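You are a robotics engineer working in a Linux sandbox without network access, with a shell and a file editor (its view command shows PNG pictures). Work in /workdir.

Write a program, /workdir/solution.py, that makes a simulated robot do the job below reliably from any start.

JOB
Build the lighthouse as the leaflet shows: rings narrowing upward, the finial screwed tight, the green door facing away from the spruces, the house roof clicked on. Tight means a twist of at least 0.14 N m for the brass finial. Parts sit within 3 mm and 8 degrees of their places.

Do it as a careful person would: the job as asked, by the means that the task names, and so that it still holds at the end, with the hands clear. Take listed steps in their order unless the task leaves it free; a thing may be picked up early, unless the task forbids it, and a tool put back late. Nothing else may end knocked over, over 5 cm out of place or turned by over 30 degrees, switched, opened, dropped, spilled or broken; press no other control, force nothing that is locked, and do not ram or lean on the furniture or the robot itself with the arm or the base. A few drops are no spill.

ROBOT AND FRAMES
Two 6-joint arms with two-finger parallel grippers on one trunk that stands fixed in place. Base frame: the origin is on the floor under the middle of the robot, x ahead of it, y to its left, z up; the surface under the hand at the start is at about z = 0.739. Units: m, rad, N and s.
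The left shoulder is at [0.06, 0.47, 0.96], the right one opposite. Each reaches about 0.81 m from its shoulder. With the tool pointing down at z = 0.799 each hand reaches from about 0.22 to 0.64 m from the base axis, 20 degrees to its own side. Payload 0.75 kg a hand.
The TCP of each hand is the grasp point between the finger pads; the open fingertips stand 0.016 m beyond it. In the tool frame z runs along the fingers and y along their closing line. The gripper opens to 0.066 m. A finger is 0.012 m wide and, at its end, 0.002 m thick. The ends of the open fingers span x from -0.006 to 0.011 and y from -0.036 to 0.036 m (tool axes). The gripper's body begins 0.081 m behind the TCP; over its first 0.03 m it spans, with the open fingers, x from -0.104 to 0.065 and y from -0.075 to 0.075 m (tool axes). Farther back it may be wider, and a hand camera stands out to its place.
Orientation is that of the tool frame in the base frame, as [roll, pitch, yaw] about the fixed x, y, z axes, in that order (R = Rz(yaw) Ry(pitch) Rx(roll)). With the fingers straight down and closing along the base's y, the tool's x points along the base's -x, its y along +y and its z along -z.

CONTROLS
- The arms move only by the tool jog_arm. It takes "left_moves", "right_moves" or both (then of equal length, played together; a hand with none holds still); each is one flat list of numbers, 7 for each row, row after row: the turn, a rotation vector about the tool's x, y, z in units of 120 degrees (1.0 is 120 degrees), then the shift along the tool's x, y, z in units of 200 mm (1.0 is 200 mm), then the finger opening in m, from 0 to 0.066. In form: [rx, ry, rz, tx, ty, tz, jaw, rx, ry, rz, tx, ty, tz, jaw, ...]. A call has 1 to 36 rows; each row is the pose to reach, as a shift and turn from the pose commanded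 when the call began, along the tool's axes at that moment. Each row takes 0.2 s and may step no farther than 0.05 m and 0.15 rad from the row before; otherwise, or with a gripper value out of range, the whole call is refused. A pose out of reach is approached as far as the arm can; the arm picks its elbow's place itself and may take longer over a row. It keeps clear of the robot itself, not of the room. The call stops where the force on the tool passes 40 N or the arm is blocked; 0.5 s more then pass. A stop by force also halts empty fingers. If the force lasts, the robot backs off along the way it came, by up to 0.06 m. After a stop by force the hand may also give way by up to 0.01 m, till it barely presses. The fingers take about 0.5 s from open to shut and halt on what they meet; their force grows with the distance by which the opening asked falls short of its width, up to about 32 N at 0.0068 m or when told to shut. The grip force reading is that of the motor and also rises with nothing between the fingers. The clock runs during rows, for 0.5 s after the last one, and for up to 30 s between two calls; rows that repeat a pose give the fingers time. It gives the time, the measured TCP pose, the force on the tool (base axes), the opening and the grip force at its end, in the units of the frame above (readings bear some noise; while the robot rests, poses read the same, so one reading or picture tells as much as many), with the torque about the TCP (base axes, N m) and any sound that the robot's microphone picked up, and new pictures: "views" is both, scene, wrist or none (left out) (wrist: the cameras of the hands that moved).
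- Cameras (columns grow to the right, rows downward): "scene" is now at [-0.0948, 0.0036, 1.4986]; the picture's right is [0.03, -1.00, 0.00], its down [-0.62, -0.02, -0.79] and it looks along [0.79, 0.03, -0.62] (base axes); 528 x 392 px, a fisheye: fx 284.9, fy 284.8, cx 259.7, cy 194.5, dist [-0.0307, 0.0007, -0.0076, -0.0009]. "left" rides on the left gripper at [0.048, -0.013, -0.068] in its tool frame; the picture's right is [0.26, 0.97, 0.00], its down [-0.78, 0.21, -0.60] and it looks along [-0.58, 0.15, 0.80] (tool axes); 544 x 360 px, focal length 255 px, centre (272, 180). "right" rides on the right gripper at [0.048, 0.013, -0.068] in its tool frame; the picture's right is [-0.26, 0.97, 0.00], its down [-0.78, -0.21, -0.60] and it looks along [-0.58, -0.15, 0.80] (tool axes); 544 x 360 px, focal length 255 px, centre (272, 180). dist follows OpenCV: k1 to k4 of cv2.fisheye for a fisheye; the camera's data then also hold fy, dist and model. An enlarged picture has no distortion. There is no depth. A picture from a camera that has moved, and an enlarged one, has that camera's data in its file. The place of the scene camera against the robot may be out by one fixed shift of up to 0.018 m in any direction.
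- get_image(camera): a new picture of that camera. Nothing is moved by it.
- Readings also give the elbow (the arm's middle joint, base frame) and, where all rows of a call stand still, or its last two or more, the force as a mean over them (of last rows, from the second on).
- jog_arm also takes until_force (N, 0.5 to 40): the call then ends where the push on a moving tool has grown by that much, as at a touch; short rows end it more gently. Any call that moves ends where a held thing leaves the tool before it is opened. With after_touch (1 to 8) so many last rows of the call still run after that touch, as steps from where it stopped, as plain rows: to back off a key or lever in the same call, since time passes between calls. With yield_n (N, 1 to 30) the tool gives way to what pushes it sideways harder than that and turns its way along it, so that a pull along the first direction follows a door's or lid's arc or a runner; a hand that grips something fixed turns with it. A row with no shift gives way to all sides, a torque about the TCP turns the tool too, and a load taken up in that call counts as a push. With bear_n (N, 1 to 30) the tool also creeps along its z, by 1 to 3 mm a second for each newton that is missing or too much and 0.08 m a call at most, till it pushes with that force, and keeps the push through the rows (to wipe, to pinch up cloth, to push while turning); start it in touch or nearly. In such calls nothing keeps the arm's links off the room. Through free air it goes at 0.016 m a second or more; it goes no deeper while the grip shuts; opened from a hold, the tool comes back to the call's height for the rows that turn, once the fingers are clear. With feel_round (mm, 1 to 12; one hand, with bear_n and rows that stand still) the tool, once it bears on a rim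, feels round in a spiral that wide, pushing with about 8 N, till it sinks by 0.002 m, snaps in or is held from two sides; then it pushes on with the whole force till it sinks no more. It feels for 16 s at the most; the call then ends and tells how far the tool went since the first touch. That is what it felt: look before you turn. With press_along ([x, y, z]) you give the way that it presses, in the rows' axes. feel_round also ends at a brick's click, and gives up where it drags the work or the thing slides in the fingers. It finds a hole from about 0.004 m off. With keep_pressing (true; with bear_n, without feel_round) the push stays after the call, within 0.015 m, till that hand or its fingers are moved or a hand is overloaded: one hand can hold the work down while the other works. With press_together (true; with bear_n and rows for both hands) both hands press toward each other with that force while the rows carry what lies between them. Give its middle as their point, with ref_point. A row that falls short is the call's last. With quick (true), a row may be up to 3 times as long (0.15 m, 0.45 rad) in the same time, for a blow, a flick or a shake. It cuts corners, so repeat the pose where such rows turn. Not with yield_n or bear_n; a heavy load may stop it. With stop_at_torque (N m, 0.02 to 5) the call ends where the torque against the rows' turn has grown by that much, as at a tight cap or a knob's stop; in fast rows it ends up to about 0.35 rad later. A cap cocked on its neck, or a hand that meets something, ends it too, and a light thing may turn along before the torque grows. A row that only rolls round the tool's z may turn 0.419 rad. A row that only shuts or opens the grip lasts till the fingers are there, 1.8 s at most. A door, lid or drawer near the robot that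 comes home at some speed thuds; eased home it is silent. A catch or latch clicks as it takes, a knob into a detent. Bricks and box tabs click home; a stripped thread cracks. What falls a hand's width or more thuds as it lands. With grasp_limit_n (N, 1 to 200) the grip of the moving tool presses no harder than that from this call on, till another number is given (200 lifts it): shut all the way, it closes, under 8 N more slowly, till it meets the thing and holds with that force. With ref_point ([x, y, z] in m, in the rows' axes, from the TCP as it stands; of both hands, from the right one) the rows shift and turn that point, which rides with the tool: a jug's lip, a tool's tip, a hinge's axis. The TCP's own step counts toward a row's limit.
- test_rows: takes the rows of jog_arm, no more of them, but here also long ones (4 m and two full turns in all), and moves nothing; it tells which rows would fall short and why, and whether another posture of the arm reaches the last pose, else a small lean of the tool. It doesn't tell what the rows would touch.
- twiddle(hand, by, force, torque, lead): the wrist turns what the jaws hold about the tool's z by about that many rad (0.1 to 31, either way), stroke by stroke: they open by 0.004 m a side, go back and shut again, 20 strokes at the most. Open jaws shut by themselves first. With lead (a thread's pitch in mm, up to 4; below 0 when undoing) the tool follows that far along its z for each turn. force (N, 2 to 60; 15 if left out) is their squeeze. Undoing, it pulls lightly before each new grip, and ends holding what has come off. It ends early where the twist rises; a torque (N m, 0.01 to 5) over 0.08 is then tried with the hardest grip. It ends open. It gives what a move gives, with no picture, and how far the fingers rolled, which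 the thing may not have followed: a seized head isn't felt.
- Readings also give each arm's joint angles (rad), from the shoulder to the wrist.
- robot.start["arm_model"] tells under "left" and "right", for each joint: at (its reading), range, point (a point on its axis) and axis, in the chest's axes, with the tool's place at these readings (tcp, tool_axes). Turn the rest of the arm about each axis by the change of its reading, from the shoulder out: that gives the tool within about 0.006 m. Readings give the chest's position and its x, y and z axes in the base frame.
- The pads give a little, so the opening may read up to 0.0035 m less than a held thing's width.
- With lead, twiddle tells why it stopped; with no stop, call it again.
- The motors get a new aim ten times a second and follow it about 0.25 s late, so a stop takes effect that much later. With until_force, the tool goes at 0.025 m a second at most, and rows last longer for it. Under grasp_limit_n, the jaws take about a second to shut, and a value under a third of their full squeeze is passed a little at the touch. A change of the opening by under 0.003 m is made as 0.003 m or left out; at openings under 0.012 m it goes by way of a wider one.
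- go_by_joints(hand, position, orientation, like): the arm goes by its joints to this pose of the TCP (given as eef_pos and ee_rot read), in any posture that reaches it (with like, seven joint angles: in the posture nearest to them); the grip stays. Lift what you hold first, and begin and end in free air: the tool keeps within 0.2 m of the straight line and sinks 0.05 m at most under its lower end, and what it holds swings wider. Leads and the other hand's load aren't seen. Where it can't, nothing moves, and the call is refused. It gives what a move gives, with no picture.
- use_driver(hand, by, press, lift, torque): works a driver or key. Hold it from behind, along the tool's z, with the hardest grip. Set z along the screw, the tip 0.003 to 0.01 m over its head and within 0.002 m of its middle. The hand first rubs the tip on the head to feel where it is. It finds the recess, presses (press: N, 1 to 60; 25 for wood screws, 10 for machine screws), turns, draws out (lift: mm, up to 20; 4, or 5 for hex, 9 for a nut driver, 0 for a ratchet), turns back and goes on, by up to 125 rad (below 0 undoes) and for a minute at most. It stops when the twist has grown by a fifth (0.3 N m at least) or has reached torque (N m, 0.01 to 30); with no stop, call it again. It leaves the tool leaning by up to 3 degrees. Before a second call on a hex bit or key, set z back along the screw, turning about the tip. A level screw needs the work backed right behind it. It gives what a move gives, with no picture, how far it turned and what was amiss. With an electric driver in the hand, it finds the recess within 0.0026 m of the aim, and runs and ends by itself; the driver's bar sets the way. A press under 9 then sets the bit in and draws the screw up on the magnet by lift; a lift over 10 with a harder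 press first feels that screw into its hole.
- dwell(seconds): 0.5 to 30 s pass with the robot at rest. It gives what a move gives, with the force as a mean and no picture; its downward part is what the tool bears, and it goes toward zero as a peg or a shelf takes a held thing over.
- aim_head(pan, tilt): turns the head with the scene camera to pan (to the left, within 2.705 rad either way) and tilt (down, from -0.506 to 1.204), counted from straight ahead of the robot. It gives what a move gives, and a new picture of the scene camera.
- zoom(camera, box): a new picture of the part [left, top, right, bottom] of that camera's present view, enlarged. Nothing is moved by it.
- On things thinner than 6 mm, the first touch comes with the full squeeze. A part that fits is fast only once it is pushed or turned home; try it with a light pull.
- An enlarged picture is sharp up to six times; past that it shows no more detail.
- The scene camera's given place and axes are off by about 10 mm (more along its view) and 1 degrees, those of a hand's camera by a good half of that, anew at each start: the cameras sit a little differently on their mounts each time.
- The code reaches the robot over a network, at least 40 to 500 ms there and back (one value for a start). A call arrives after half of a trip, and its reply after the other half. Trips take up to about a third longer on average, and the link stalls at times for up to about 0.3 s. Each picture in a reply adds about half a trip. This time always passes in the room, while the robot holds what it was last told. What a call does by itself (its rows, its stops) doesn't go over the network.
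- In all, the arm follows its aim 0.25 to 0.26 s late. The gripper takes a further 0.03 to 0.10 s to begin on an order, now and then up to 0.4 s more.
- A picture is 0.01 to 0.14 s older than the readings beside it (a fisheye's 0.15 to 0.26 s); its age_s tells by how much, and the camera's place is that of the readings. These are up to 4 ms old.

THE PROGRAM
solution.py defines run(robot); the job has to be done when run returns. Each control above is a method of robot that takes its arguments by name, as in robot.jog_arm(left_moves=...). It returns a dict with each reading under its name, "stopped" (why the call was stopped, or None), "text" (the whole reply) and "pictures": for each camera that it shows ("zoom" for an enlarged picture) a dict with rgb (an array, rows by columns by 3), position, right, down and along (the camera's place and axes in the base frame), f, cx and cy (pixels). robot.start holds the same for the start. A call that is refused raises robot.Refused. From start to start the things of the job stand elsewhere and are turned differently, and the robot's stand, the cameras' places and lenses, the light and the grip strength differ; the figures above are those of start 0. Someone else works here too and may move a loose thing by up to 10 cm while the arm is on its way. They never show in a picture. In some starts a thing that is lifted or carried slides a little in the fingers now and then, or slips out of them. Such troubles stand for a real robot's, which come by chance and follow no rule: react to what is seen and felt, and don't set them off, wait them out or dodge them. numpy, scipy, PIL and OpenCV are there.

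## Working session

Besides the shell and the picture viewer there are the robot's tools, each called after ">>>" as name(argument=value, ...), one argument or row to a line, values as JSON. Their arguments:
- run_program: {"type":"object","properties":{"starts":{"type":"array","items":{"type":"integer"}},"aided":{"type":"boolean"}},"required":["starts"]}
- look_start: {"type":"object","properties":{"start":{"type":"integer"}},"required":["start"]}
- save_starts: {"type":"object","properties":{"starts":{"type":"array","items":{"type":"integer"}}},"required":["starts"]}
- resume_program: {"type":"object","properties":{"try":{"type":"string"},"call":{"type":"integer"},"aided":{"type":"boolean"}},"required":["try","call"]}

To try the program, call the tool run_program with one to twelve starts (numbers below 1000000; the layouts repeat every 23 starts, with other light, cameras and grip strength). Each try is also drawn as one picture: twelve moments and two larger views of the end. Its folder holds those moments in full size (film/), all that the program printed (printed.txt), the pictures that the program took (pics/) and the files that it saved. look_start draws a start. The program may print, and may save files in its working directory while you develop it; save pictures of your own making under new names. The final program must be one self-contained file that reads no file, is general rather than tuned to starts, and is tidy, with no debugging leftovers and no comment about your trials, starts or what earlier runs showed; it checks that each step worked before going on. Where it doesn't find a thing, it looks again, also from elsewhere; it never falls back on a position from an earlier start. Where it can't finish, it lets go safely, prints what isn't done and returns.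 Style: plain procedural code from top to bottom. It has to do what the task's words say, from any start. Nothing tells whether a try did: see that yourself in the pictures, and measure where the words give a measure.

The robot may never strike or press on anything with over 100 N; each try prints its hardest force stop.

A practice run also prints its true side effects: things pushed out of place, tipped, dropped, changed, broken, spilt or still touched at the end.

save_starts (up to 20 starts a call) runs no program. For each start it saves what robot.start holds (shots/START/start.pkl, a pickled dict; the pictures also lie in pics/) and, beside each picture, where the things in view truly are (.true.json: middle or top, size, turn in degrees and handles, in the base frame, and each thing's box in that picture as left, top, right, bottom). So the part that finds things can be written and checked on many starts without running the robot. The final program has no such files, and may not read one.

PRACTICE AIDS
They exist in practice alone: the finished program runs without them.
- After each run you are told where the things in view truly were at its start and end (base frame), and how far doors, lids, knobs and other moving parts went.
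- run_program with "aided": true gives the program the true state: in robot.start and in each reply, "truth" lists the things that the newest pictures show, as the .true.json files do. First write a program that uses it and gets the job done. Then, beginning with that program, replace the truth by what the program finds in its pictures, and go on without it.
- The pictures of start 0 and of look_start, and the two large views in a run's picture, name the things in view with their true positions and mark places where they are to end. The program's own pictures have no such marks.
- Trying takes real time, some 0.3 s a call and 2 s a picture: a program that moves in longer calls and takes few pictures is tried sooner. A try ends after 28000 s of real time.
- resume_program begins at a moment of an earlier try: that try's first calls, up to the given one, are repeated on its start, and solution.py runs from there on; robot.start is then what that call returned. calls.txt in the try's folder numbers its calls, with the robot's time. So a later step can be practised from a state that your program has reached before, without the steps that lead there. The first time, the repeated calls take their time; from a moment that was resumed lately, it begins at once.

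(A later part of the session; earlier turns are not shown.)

```bash
cd /workdir && wc src/*.py && ls exp && cat mk.sh && cat exp/head.py
```

```text
   78   276  2041 src/10_geometry.py
   90   585  3947 src/20_mesh.py
  159  1361  8878 src/22_kit.py
   46   307  2327 src/25_colour.py
  187  1471 10272 src/30_fit.py
   71   488  2980 src/40_arm.py
  102   728  5136 src/42_room.py
  136   796  6393 src/45_motion.py
  197  1265  9296 src/50_survey.py
  188  1535 10711 src/52_parts.py
  124   717  6072 src/55_calibrate.py
  161  1235  8672 src/60_plan.py
  263  1689 12037 src/70_handle.py
   82   515  3546 src/75_screw.py
   85   579  4470 src/80_tow.py
   61   224  2149 src/89_world.py
 2030 13771 98927 total
base.py
e1.py
e10.py
e2.py
e3.py
e4.py
e5.py
e6.py
e7.py
e8.py
e9.py
fin1.py
fin2.py
head.py
proto.py
#!/bin/bash
# mk.sh [exp] : build solution.py from src (+ exp/head.py + exp/NAME.py)
cd /workdir; cat src/*.py > solution.py
[ -n "$1" ] && cat exp/head.py $(for e in "$@"; do echo exp/$e.py; done) >> solution.py
python3 -c "import solution"


import pickle, time, os, sys, traceback, builtins
cv2.setNumThreads(1)
np.set_printoptions(linewidth=200, suppress=True, precision=1)
CAP = [1500, 4200, 2]; LOG = []; TR = open('trace.txt', 'a', buffering=1) if os.getcwd() != '/workdir' else None; T0 = time.time(); SHORT = []
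def tr(*a): builtins.print(len(LOG) - 1, *a, file=TR)
def print(*a): tr('PRINT', *a); SHORT.append(f'{len(LOG) - 1} ' + ' '.join(map(str, a))[:70])
def extra(r):
    return ' | '.join(l for l in r['text'].split('\n') if not l.startswith(('time_s', 'left_', 'right_', 'left joints', 'right joints', 'chest', 'head pan', 'taken', 'stops so')) and 'times; it has' not in l)
class Logged:
    def __init__(s, robot):
        s.r = robot; s.start = robot.start; s.Refused = robot.Refused; LOG.append(('start', {}, s.slim(robot.start), 0))
    def slim(s, r):
        r = dict(r); r['pictures'] = {c: {k: v for k, v in p.items() if k != 'rgb'} for c, p in r.get('pictures', {}).items()}; return r
    def __getattr__(s, name):
        def f(**kw):
            t = time.time()
            if len(LOG) > CAP[0] or t - T0 > CAP[1] or sum('NOT DONE' in x for x in SHORT) >= CAP[2]: raise SystemError('cap')
            try: r = getattr(s.r, name)(**kw)
            except s.Refused as e: LOG.append((name, kw, dict(text='REFUSED ' + str(e), pictures={}), 0)); tr('REFUSED', name, e); raise
            LOG.append((name, kw, s.slim(r), time.time() - t))
            if extra(r): tr('   ~', name, extra(r)[:300])
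            return r
        return f
def light(pic): return {k: (np.uint8(np.clip(v, 0, 255)) if k == 'rgb' else v) for k, v in pic.items() if isinstance(k, str) and k != 'tone'}
def save(w, name):
    seen = [p.seen for p in w.parts]
    for p in w.parts: p.seen = [1] * len(p.seen); p.found = None
    big = [{k: vars(p).pop(k) for k in ('mesh', 'blurred', 'shell', 'grasps', 'widths', 'costs')} for p in w.parts]
    pickle.dump({k: v for k, v in vars(w).items() if k not in ('robot', 'reply', 'furniture', 'lens')}, open(name, 'wb'))
    for p, s, b in zip(w.parts, seen, big): p.seen = s; vars(p).update(b)
    if not os.path.exists('scene.pkl') and any(seen): pickle.dump((w.lens, light(next(s for s in seen[::-1] if s)[0])), open('scene.pkl', 'wb'))
def restore(robot, folder, call):
    w = SimpleNamespace(**pickle.load(open(f'{folder}/w{call}.pkl', 'rb')), robot=robot); w.furniture = furniture(w)
    w.lens, scene = pickle.load(open(f'{folder}/scene.pkl', 'rb')); scene['rgb'] = np.float32(scene['rgb']); fresh = new_kit(w.size)
    for p in w.parts:
        q = next(q for q in fresh if q.name == p.name and norm(q.seat[:2] - p.seat[:2]) < .005)
        vars(p).update({k: v for k, v in vars(q).items() if k not in ('T', 'seen', 'base', 'done')}); p.seen = [scene] * len(p.seen[:1])
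    if robot: note(w, robot.start if 'left_eef_pos' in robot.start else robot.dwell(seconds=0.5))
    return w
def auto(robot):
    import glob; now = robot.dwell(seconds=0.5)
    for d in sorted(glob.glob('/workdir/runs/0[1-9]*') + glob.glob('/workdir/runs/[1-9]*'))[::-1]:
        if os.path.exists(d + '/scene.pkl') and os.path.exists(d + '/log.pkl'):
            L = pickle.load(open(d + '/log.pkl', 'rb'))
            for k in sorted(int(f.split('/w')[-1][:-4]) for f in glob.glob(d + '/w[0-9]*.pkl')):
                r = next(l[2] for l in L[k::-1] + [(0, 0, now)] if 'time_s' in l[2])
                if -1 < now['time_s'] - r['time_s'] < 40 and r is not now and all(norm(np.subtract(r[h + '_eef_pos'], now[h + '_eef_pos'])) < .002 for h in HANDS): tr('restored', d, k); return restore(robot, d, k)
IMS = []
def shot(sights, text):
    for pic in {id(s['pic']): s['pic'] for s in sights}.values():
        S = [s for s in sights if s['pic'] is pic]; uv = np.concatenate([s['line']['uv'] for s in S]); size = 240
        if len(uv): c = (uv.min(0) + uv.max(0)) / 2; half = (uv.max(0) - uv.min(0)).max() / 2 + 20
        else: c = np.array(pic['rgb'].shape[1::-1]) / 2; half = c[0]
        k = size / 2 / half; A = np.array([[k, 0, size / 2 - k * c[0]], [0, k, size / 2 - k * c[1]]])
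        im = cv2.warpAffine(pic['rgb'], A, (size, size), flags=cv2.INTER_LINEAR).clip(0, 255).astype(np.uint8)
        for s in S:
            for p, hh in zip(s['line']['uv'], s['hit']):
                q = A @ [*p, 1]; cv2.circle(im, (int(q[0] * 16), int(q[1] * 16)), 9, (0, 255, 255) if hh > 0.5 else (255, 0, 255), -1, cv2.LINE_AA, 4)
        cv2.putText(im, f'{len(LOG) - 1} {text}', (3, 14), 0, 0.42, (255, 255, 0), 1, cv2.LINE_AA); IMS.append((len(LOG) - 1, text, cv2.imencode('.jpg', im)[1]))
def diff(T, U, at=0 * Z): return f'{(apply(T, at) - apply(U, at)) / MM} {turn_vector(T @ inv(U)) / DEG}'
def wrap(name, before=None, after=None):
    f = globals()[name]
    def g(*a, **k):
        b = before(*a, **k) if before else None; r = f(*a, **k)
        if after: after(r, b, *a, **k)
        return r
    globals()[name] = g
def _mount(w, part): tr('=====', part.name, f'{time.time() - T0:.0f}s'); save(w, f'w{len(LOG) - 1}.pkl'); return len(LOG)
wrap('mount', _mount, lambda r, b, w, part: None if part.done else print('NOT DONE', part.name))
def _plan(r, b, w, part):
    d = ''
    for choice, a, b in r[1]:
        h, k, A = leg_of(part, a, choice); B = leg_of(part, b, choice)[2]; d += f' g{k // 528}.{k % 6}{h[0]}{np.arccos(-A[2, 2] * .99999) / DEG * np.sign(A[2, 0]):.0f}>{np.arccos(-B[2, 2] * .99999) / DEG * np.sign(B[2, 0]):.0f}' + ('R' if b.seat is None else f'G{(b.T - goal_of(w, part))[2, 3] / MM:.0f}' if b.seat is part else 'H')
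    tr('plan', part.name, f'{r[0]:.1f}', d)
wrap('plan', None, _plan)
def _refine(r, b, w, part, pics, T):
    if 'hand' in pics[-1]: tr('inspect', diff(r.T, T, part.middle), f'{r.support:.2f} tilt {np.arccos(min(r.T[2, 2], 1)) / DEG:.0f}'); shot(r.sights[-1:], f'insp {r.support:.2f}')
wrap('refine', None, _refine)
wrap('find_parts', lambda w, *a: [p for p in w.parts if p.T is None], lambda r, b, w, *a: [(tr('found', p.name, None if p.T is None else f'{p.T[:3, 3] / MM} tilt {np.arccos(min(p.T[2, 2], 1)) / DEG:.0f} {p.found.support:.2f}'), p.T is None or shot(p.found.sights, 'found ' + p.name)) for p in b])
wrap('grip', None, lambda r, b, w, arm, jaw, *a: tr('grip', jaw, a, f'gap {arm.gap / MM:.1f}', 'off', (inv(links(arm.hand, arm.aim)[0]) @ arm.tcp)[:3, 3] / MM, 'F', arm.force))
wrap('look_in_hand', lambda w, arm, *a: arm.held, lambda r, b, w, arm, part, pic: (tr('inhand', diff(arm.held, b, part.middle), f'{r.score:.2f}'), shot(r.sights, f'hand {r.score:.2f}')))
wrap('look_at_seat', None, lambda r, b, w, arm, *a: (tr('seat', diff(r.change, np.eye(4), arm.tcp[:3, 3]), [(len(s['hit']), round(float(s['support']), 2)) for s in r.sights]), shot(r.sights, 'seat')))
REF = [np.eye(4)]
def _enter(w, arm, T, *a): REF[0] = T; tr('enter q', np.round(arm.q, 2).tolist(), f'give {give_of(arm) / MM:.2f}')
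wrap('enter', _enter); wrap('set_down', _enter)
wrap('approach', None, lambda r, b, w, arm, T, h: tr('  appr', (arm.tcp - REF[0])[:3, 3] / MM, 'aim', (T - REF[0])[:2, 3] / MM, 'rot', turn_vector(arm.tcp @ inv(T)) / DEG, 'F', arm.force))
wrap('onward', None, lambda r, b, w, arm, s, *a: tr('  on', np.round(np.sum(s, 0)[2] / MM, 1), (arm.tcp - REF[0])[:3, 3] / MM, 'lag', round((arm.tcp - links(arm.hand, arm.aim)[0])[2, 3] / MM, 1), 'F', arm.force))
wrap('sits', None, lambda r, b, part, T, goal, *a: tr('sits', r, diff(T, goal, part.middle)))
wrap('watch_ledge', None, lambda r, b, w: r > .7 * MM and (print if r > 3 * MM else tr)(f'ledge moved {r / MM:.1f}'))
wrap('confirm', None, lambda r, b, w, arm, part: (tr('confirm', part.done, [round(float(s['support']), 2) for s in r.sights]), shot(r.sights, f'conf {part.done}'), part.done or print('unconfirmed', part.name)))
wrap('calibrate', None, lambda r, b, w, *a: tr('calibrated', np.round(r, 2).tolist(), w.size, w.table, *[a.flaws * 1e3 for a in w.arms.values()]))
def state(w, arm, text): tr(text, (arm.tcp - links(arm.hand, arm.aim)[0])[:3, 3] / MM, 'rot', turn_vector(arm.tcp @ inv(links(arm.hand, arm.aim)[0])) / DEG, 'F', arm.force, 'M', np.round(arm.torque, 2).tolist(), f'roll {-arm.torque @ arm.tcp[:3, 2]:.3f} gap {arm.gap / MM:.1f} grip', w.reply[arm.hand + '_grip_force'])
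wrap('swing', None, lambda r, b, w, arm, axis, angle, *a, **k: state(w, arm, f'  swing {angle / DEG:.0f}'))
wrap('let_go', lambda w, arm, *a: state(w, arm, 'let go'))
wrap('straddle', None, lambda r, b, w, arm, part, T: tr('straddle', (part.T - goal_of(w, part))[:3, 3] / MM, 'in tool', (inv(arm.tcp) @ part.T)[:3, 3] / MM))
wrap('stroke_for', None, lambda r, b, w, part: tr('stroke', r[0].hand, f'lean {np.arccos(-r[1][2, 2]) / DEG:.0f} angle {r[2] / DEG:.0f}', np.round(joints_for(r[0].hand, r[1]), 2).tolist()))
def _tow(r, b, w):
    if r:
        A, B = links(r[0].hand, r[1][[3, -1]])[0]; TOW[:] = [B @ inv(A) @ w.ledge]; tr('tow', r[0].hand, diff(B, A), f'over {overreach(w, w.ledge):.2f}>{overreach(w, TOW[0]):.2f}')
def _tow0(w):
    if TOW: tr('towed off by', diff(w.ledge, TOW.pop(), np.array([*ROD, 0]) * MM), [round(float(norm((goal_of(w, w.parts[-1])[:3, 3] - SHOULDER[h])[:2])), 3) for h in HANDS])
TOW = []; wrap('tow_for', _tow0, _tow)
wrap('is_caught', None, lambda r, b, w, arm: tr('caught', r, truth(w, 'finial')))
def truth(w, name): return [(t['centre'], t['yaw'], t['tilt']) for t in w.reply.get('truth', []) if name in t['name']]
wrap('twist', None, lambda r, b, w, arm, *a: tr('tight', r, truth(w, 'finial'), truth(w, 'ledge'), arm.play * 1e3))
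wrap('tighten', lambda w, part: (tr('saved'), save(w, f'w{len(LOG) - 1}.pkl')))
def guarded(body):
    def run(robot):
        try: body(Logged(robot))
        except Exception: tr(traceback.format_exc()); SHORT.append(traceback.format_exc()[-500:])
        pickle.dump(LOG, open('log.pkl', 'wb')); pickle.dump(IMS, open('ims.pkl', 'wb')); TR.flush()
        builtins.print(f'{len(LOG)} calls {time.time() - T0:.0f}s;', '; '.join(SHORT)[-900:])
    return run
run = guarded(run)
```

```bash
cd /workdir && cat src/75_screw.py src/89_world.py
```

```text
# ---------------------------------------------------------------- screwing the finial tight

TIGHT = 0.23  # N m, as the wrist reads it together with its own friction


def stroke_for(w, part):
    """The arm, the tool's first pose and the angle of the best stroke round the finial's place: long, with the fingers leaning little."""
    room, best = obstacles(w, part), (0,)
    for arm, lean in itertools.product(w.arms.values(), np.arange(0, 61, 7.5) * DEG):
        T = tool(goal_of(w, part)[:3, 3] + 7 * MM * Z, np.arange(0, 360, 15) * DEG, lean) @ pose(p=np.array([-3.5, 0, -13]) * MM)
        q = joints_for(arm.hand, shifted(T, 0.008 * Z))
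        good = (leeway(q) > 0.1) & (clearance(w, room, arm.hand, q, 0.036) > 4 * MM)
        linked = good & np.roll(good, 1) & (np.abs(q - np.roll(q, 1, 0)).max(1) < 0.9)
        steps = np.cumprod([np.roll(linked, k) for k in range(20)], 0).sum(0)
        worth = steps.max() * np.exp(-lean) * (1 + 0.01 * q[0, 2])
        if worth > best[0]:
            best = worth, arm, T[steps.argmax()], steps.max() * 15 * DEG
    if best[0] == 0:
        raise Mishap('no hand can turn it')
    return best[1:]


def swing(w, arm, axis, angle, sink, step, **options):
    """Turns the tool clockwise about the upright line through a point while it sinks."""
    share = np.linspace(0, 1, 25)
    poses = pose(about(2, -angle * share), axis - np.outer(share ** 0.5, sink * Z)) @ shifted(links(arm.hand, arm.aim)[0], -axis)
    drive(w, arm, joints_for(arm.hand, poses), step, **options)


def straddle(w, arm, part, T):
    """Brings the open fingers round the finial as the hand sees it; T, their pose with the finial in its place, is returned corrected."""
    found = fit_part(w, part, [hand_picture(w, arm)], part.T, 1e-4, 4 * MM, (20, 12, 8, 5, 3))
    if found.support < 0.4:
        part.T = None
        raise Mishap('it is not on the stud')
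    part.T = found.T
    T = shifted(T, (part.T - goal_of(w, part))[:3, 3])
    for _ in range(4):
        if norm((arm.tcp - T)[:3, 3] * [1, 1, 0.6]) > 1.2 * MM:
            move(w, arm, T)
    return T


def twist(w, arm, part, T, angle):
    """One stroke from the tool's pose T, with a grip that slips before the thread is harmed; tells whether the finial is tight."""
    def turned():
        change = T @ inv(arm.tcp)
        return (np.arctan2(change[1, 0], change[0, 0]) + 0.3) % (2 * np.pi) - 0.3

    axis, tight = part.T[:3, 3], False
    grip(w, arm, 0.0, 20)
    arm.aim = arm.q
    try:
        swing(w, arm, axis, angle, MM, 0.04, stop_at_torque=0.07)
    except Mishap as stop:
        if 'torque' not in str(stop):
            raise
        for _ in range(min(int((angle - turned()) / (7 * DEG)), 10)):
            if not tight:
                swing(w, arm, axis, 7 * DEG, 0, 0.009)
                tight = arm.torque @ arm.tcp[:3, 2] / arm.tcp[2, 2] > TIGHT
    relax(w, arm)
    grip(w, arm, arm.release)
    if not tight:
        swing(w, arm, axis, -turned(), 0, 0.045)
    return tight


def tighten(w, part):
    """Screws the finial down, stroke by stroke; returns the arm."""
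    arm, T, angle = stroke_for(w, part)
    park(w, w.arms[HANDS[arm.hand == 'left']])
    arm.jaw = arm.release = 0.036
    travel(w, arm, np.clip(joints_for(arm.hand, shifted(T, 0.008 * Z - 0.025 * T[:3, 2])), LOWEST, HIGHEST))
    part.fast = False
    for _ in range(int(12 * 2 * np.pi / angle)):
        if not part.fast:
            part.fast = twist(w, arm, part, straddle(w, arm, part, T), angle)
    let_go(w, arm, arm.release)
    return arm


# ---------------------------------------------------------------- the job


def new_world(robot):
    w = SimpleNamespace(robot=robot, arms={hand: new_arm(hand, robot.start) for hand in HANDS}, table=0.739, furniture=None, parts=[],
                        clicked=False, lens=robot.start['pictures']['scene'])
    note(w, robot.start)
    return w


def recover(w, part):
    """Gently sets down or lets go of what a hand still holds, and takes both arms out of the way."""
    for arm in w.arms.values():
        arm.pace = PACE / 3
        for attempt in range(4):
            try:
                note(w, w.robot.dwell(seconds=0.5))
                if arm.held is not None and arm.gap > 4 * MM and attempt < 2 and not is_threaded(w, part, arm.tcp @ arm.held):
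                    put(w, arm, part, None)
                elif arm.jaw == 0:
                    let_go(w, arm, arm.release)
                park(w, arm)
                break
            except (Mishap, w.robot.Refused) as trouble:
                print(f'{arm.hand} arm: {trouble}')
        arm.pace = PACE
    watch_ledge(w)


def mount(w, part):
    """Works at a part until it sits in its place."""
    for _ in range(9):
        try:
            fetch_ledge(w)
            if part.T is None:
                locate(w, part)
                part.done = part.fast and sits(part, part.T, goal_of(w, part))
            if part.name == 'finial' and sits(part, part.T, goal_of(w, part), 0.015, 15 * DEG):
                confirm(w, tighten(w, part), part)
            elif not part.done:
                arm, stop = take(w, part)
                if put(w, arm, part, stop).seat is part and part.name != 'finial':
                    confirm(w, arm, part)
        except (Mishap, w.robot.Refused) as trouble:
            print(f'{part.name}: {trouble}')
            recover(w, part)
        if part.done:
            break


def build(w):
    for part in w.parts:
        if not part.done and (part.base is None or part.base.done):
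            mount(w, part)


def run(robot):
    w = new_world(robot)
    get_bearings(w)
    w.parts[:6] = hardest_first(w, w.parts[:6])
    build(w)
```

```bash
cd /workdir && cat src/70_handle.py
```

```text
# ---------------------------------------------------------------- taking parts and putting them down


def locate(w, part):
    """Looks for a part that is not where it was, from the head and then from the hands."""
    watch_ledge(w)
    pic = scene_picture(w)
    review(w, pic)
    find_parts(w, pic, part)
    for arm in w.arms.values():
        for x, y in ((0.62, 0.08), (0.68, 0.25), (0.65, 0.45), (0.4, 0.45), (0.4, 0.15)):
            if part.T is None:
                options = view_poses(w, obstacles(w), arm, np.array([x, y * SIDE[arm.hand], w.table]), 0.27, 0.03)
                for q in sorted(options, key=lambda q: (links(arm.hand, q)[0] @ arm.mount)[2, 2])[:1]:
                    travel(w, arm, q)
                    find_parts(w, hand_picture(w, arm), part)
        park(w, arm)
    if part.T is None:
        raise Mishap('it is nowhere to be seen')


def inspect(w, arm, part):
    """Corrects the pose of a part by a picture from the hand; if that fails again where the head clearly sees it, the head is trusted."""
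    found = refine(w, part, [*part.seen, hand_picture(w, arm)], part.T)
    if found.support > 0.5:
        part.T = found.T
    elif not was_missed(part, part.T):
        part.missed.append(part.T)
        part.T = None
        raise Mishap('it is not where it was')


def opening(w, room, hand, T, least):
    """How far to open the fingers with the tool at T: wider than the least, as far as there is room."""
    q = joints_for(hand, way_in(T, 0)[:4])
    gaps = np.minimum(least + np.array([16, 12, 8, 4, 0]) * MM, WIDE)
    return max(gaps, key=lambda gap: min(clearance(w, room, hand, q, gap).min(), (gap - least) / 2 + 4 * MM))


def take(w, part):
    """Picks a part up in the way that suits its next station; returns the arm and that station."""
    for looks in range(3):
        chain = plan(w, part)[1]
        if not chain:
            part.missed.append(part.T)
            part.T = None
            raise Mishap('no grasp leads to its place')
        choice, start, stop = chain[0]
        hand, k, T = leg_of(part, start, choice)
        arm, before = w.arms[hand], joints_for(hand, shifted(T, -0.05 * T[:3, 2]))
        looked = looks == 2 or looks and np.abs(before - arm.q).max() < 0.3
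        park(w, w.arms[HANDS[hand == 'left']])
        arm.jaw = opening(w, obstacles(w, part), hand, T, part.openings[k]) if looked else WIDE
        travel(w, arm, before)
        if looked:
            break
        inspect(w, arm, part)
    reach_in(w, arm, T)
    part.T, part.seen, arm.release = None, [], part.openings[k]
    grip(w, arm, 0.0)
    if abs(arm.gap + 1.5 * MM - part.widths[k]) > 5 * MM:
        raise Mishap('the grasp missed')
    hold(arm, part, inv(part.grasps[k]))
    onward(w, arm, [0.015 * Z], 0.003)
    onward(w, arm, [(start.rise - 0.015) * Z], 0.008)
    return arm, stop


def reach_in(w, arm, T):
    """Moves the open fingers, ever more slowly, along their length to T."""
    for back, step in ((0.025, 0.008), (0.012, 0.005), (0.005, 0.003), (0, 0.003), (0, 0.003), (0, 0.003)):
        if norm((arm.tcp - T)[:3, 3]) > 2 * MM:
            move(w, arm, shifted(T, -back * T[:3, 2]), step)


def hold(arm, part, H):
    arm.held, arm.load = H, np.pad(apply(H, part.shell[::8]), ((0, 0), (0, 1)))


def let_go(w, arm, least):
    """Opens the fingers and draws them back."""
    relax(w, arm)
    arm.held, arm.load = None, NO_LOAD
    grip(w, arm, opening(w, obstacles(w), arm.hand, arm.tcp, least))
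    move(w, arm, shifted(arm.tcp, -0.05 * arm.tcp[:3, 2]), 0.005)


def look_in_hand(w, arm, part, pic):
    """Corrects how the hand holds a part, which may have slid or swung between the fingers."""
    def tried(H):
        sight = dict(pic=pic, mesh=part.mesh, others=others, place=lambda x: C @ pose(turn(x[3:]), x[:3]) @ H)
        x = fit([sight], [3 * MM, MM, 3 * MM, 0.03, 0.1, 0.03], (20, 12, 8, 5, 3))[0]
        return SimpleNamespace(score=sight['support'], H=arm.mount @ sight['place'](x), sights=[sight])

    C, others = inv(arm.mount), screens(w, pic, part, arm.tcp @ arm.held)
    found = tried(arm.held)
    if found.score < 0.7:
        swung = best_of(tried(arm.mount @ slide(pic, part.mesh, C @ pose(about(1, swing)) @ arm.held, 8 * MM, 8 * MM, others, 8)[1])
                        for swing in np.linspace(-0.75, 0.75, 7))
        found = swung if swung.score > found.score + 0.08 else found
    if found.score > 0.3:
        R = shortest_turn(arm.held[:3, 2], found.H[:3, 2]) @ arm.held[:3, :3] if part.round else found.H[:3, :3]
        hold(arm, part, pose(R, found.H[:3, 3]))
    return found


def look_at_seat(w, arm, part, pic, seat):
    """The small shift and turn by which the place of seat seems to differ, to this hand in this posture, from where it is known to be."""
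    def seeming(x):
        return nudged(pose(p=arm.tcp[:3, 3]), x) @ pose(p=-arm.tcp[:3, 3])

    C = inv(pic['camera'])
    marks = [(MAST, w.ledge)] * seat.on_rod + [(base.mesh, base.T) for base in [seat.base] if base and base.done]
    things = [(part.mesh, arm.tcp @ arm.held), *((other.mesh, other.T) for other in w.parts if other.done)]
    sights = [dict(pic=pic, mesh=mesh, others=[*pic['screens'], *((other, C @ U) for other, U in things if other is not mesh)],
                   place=lambda x, T=T, k=k: C @ seeming(x) @ level_nudge(T, x[3 + 3 * k:] * (k > 0)))
              for k, (mesh, T) in enumerate([*marks, (LEDGE, w.ledge)])]
    x = fit(sights, [1.5 * MM] * 3 + [0.008] * 3 + [0.7 * MM, 0.7 * MM, 0.005] * len(marks), (14, 8, 5, 3))[0]
    if np.concatenate([[1] * 10, *(s['hit'] for s in sights)]).mean() < 0.3:
        raise Mishap('the ledge is not where it was')
    return SimpleNamespace(change=seeming(x), sights=sights)


def find_stop(w, arm, part, stop):
    """The station, as planned if it can be, and the turn there that suit the way in which the part is really held."""
    def stations():
        if stop:
            yield station(w, held, stop.T, stop.rise, seat=stop.seat)
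            yield from goals_for(w, held)
        yield from sorted(rests_for(w, held), key=lambda rest: rest.costs[choice].min() + 9 * bool(rest.seat))

    held = SimpleNamespace(**{**vars(part), 'grasps': inv(arm.held)[None], 'openings': [arm.release]})
    room, choice = obstacles(w), HANDS.index(arm.hand)
    for option in stations():
        check(w, room, held, option, choice)
        if np.isfinite(option.costs[choice].min()):
            return option, part.turns[option.costs[choice].argmin()]
    raise Mishap('it cannot be put down as it is held')


def give_of(arm):
    """How far (m) the tool gives way to each newton from below."""
    return jacobian(arm.hand, arm.q)[:, 2] ** 2 @ GIVE


def lower(w, arm, floor, push, stride=2.0):
    """Lowers the tool, by about stride newtons at a time, until it is at the level floor or pushes that hard."""
    for _ in range(20):
        held_back = arm.tcp[2, 3] - links(arm.hand, arm.aim)[0][2, 3] - 1.5 * MM
        if arm.tcp[2, 3] < floor or max(arm.force[2] - arm.friction, 0.6 * held_back / give_of(arm)) > push or w.clicked:
            break
        onward(w, arm, [-np.clip(stride * give_of(arm), 1.5 * MM, 2 * stride * MM) * Z])
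    return arm.tcp[2, 3] < floor


def approach(w, arm, T, heights):
    """Comes down to just above T with all joints running one way, and notes the force that friction alone shows."""
    for height in heights:
        move(w, arm, shifted(T, height * MM * Z), 0.003)
    arm.friction = min(arm.force[2], 1.5 + 3 * MM / give_of(arm))


def enter(w, arm, T, tries, shallow):
    """Seeks the socket whose rim the held part would touch with the tool at T; tells whether the part has sunk in.

    Each try comes down a little farther in or out and, if it meets the rim, sweeps from side to side.
    """
    outward, sideways = about(2, arm.q[0]).T[:2] * MM
    floor = T[2, 3] - (7 if shallow else 3) * MM
    for k, offset in enumerate(tries):
        approach(w, arm, shifted(T, offset * outward), (6, 2.5) if k else (12, 6, 2.5))
        if not lower(w, arm, floor, 1.5):
            onward(w, arm, np.outer([4.5, -9, 7, -2.5], sideways), 1.5 * MM)
        sunk = lower(w, arm, floor, 3)
        if is_caught(w, arm) if shallow else sunk:
            return True
        move(w, arm, shifted(T, 0.012 * Z))
    return False


def is_caught(w, arm):
    """Whether the held part, with the push taken off, stays put when the hand tugs it to either side."""
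    sideways, places = about(2, arm.q[0])[:, 1], []
    relax(w, arm)
    for shift in (5 * sideways + 0.5 * Z, -10 * sideways, 5 * sideways - Z):
        onward(w, arm, [shift * MM], 0.003)
        places.append(arm.tcp[:3, 3] @ sideways)
    return np.ptp(places) < 4 * MM


def put(w, arm, part, stop):
    """Brings the held part to a station, or to any rest, and sets it down or into its socket."""
    w.clicked = False
    stop, spin = find_stop(w, arm, part, stop)
    travel(w, arm, withdrawn(arm.hand, joints_for(arm.hand, shifted(stop.T @ spin @ inv(arm.held), stop.rise * Z)), 0.04, 0.03))
    for tries in ((0, 0.8, -0.8), (0, 1.5, -1.5, 0.5), (-0.5, 2.3, -2.3, 1, -1, 3.2, -3.2), (0, 1, -1)):
        pic = hand_picture(w, arm)
        look_in_hand(w, arm, part, pic)
        if stop.seat:
            look_at_seat(w, arm, part, pic, stop.seat)
        stop, spin = find_stop(w, arm, part, stop)
        travel(w, arm, joints_for(arm.hand, shifted(stop.T @ spin @ inv(arm.held), stop.rise * Z)))
        if insert(w, arm, part, stop, spin, tries) if stop.seat else set_down(w, arm, stop.T @ spin @ inv(arm.held)):
            break
        onward(w, arm, [(stop.T[2, 3] + stop.rise - (arm.tcp @ arm.held)[2, 3]) * Z], 0.004)
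    else:
        raise Mishap('it does not go in')
    let_go(w, arm, arm.release)
    part.T = (goal_of(w, stop.seat) if stop.seat else stop.T) @ spin
    return stop


def set_down(w, arm, T):
    approach(w, arm, T, (12, 4))
    lower(w, arm, T[2, 3] - MM, 1.5)
    return True


def insert(w, arm, part, stop, spin, tries):
    """Puts the held part into its socket or on the rod; tells whether it is in."""
    pic = hand_picture(w, arm)
    look_in_hand(w, arm, part, pic)
    goal = look_at_seat(w, arm, part, pic, stop.seat).change @ goal_of(w, stop.seat) @ spin
    home, rim = (goal @ pose(p=height * Z) @ inv(arm.held) for height in (0, part.socket))
    if not enter(w, arm, rim, tries, part.name == 'finial'):
        return False
    if part.name == 'finial':
        return True
    if part.on_rod:
        if not lower(w, arm, rim[2, 3] - 8 * MM, 5):
            return False
        grip(w, arm, 0.0, 8)
        way = goal[:3, 2] * ((home + stop.T - goal_of(w, part) - links(arm.hand, arm.aim)[0])[2, 3] + 2 * MM)
        onward(w, arm, [way], 0.006)
        return True
    if part.name == 'roof':
        lower(w, arm, home[2, 3] - 7 * MM, 29, 4)
        part.fast = w.clicked
        return part.fast
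    lower(w, arm, home[2, 3] - 4 * MM, 5, 4)
    look_in_hand(w, arm, part, hand_picture(w, arm))
    return sits(part, arm.tcp @ arm.held, goal, 7 * MM, 12 * DEG)


def sits(part, T, goal, within=3 * MM, askew=None):
    """Whether a part at T is at goal."""
    off = inv(goal) @ T
    angle = angle_between(off[:3, 2], Z) if part.round else min(norm(turn_vector(off @ spin)) for spin in part.turns)
    return norm(apply(off, part.middle) - part.middle) < within and angle < (askew or (4 if len(part.turns) == 1 else 7) * DEG)


def confirm(w, arm, part):
    """Checks with two cameras that a part sits in its place."""
    close = hand_picture(w, arm)
    park(w, arm)
    watch_ledge(w)
    pics = [close, scene_picture(w, apply(part.T, part.middle))]
    found = best_of(fit_part(w, part, pics, T, 0.06, 5 * MM, aside=0.2 * MM + 0.003 * part.seat[2]) for T in (lookalikes(part, part.T) if not part.round else [part.T]))
    part.done = part.fast and max(s['support'] for s in found.sights) > 0.55 and sits(part, found.T, goal_of(w, part))
    part.T = found.T if part.done else None
    return found
```

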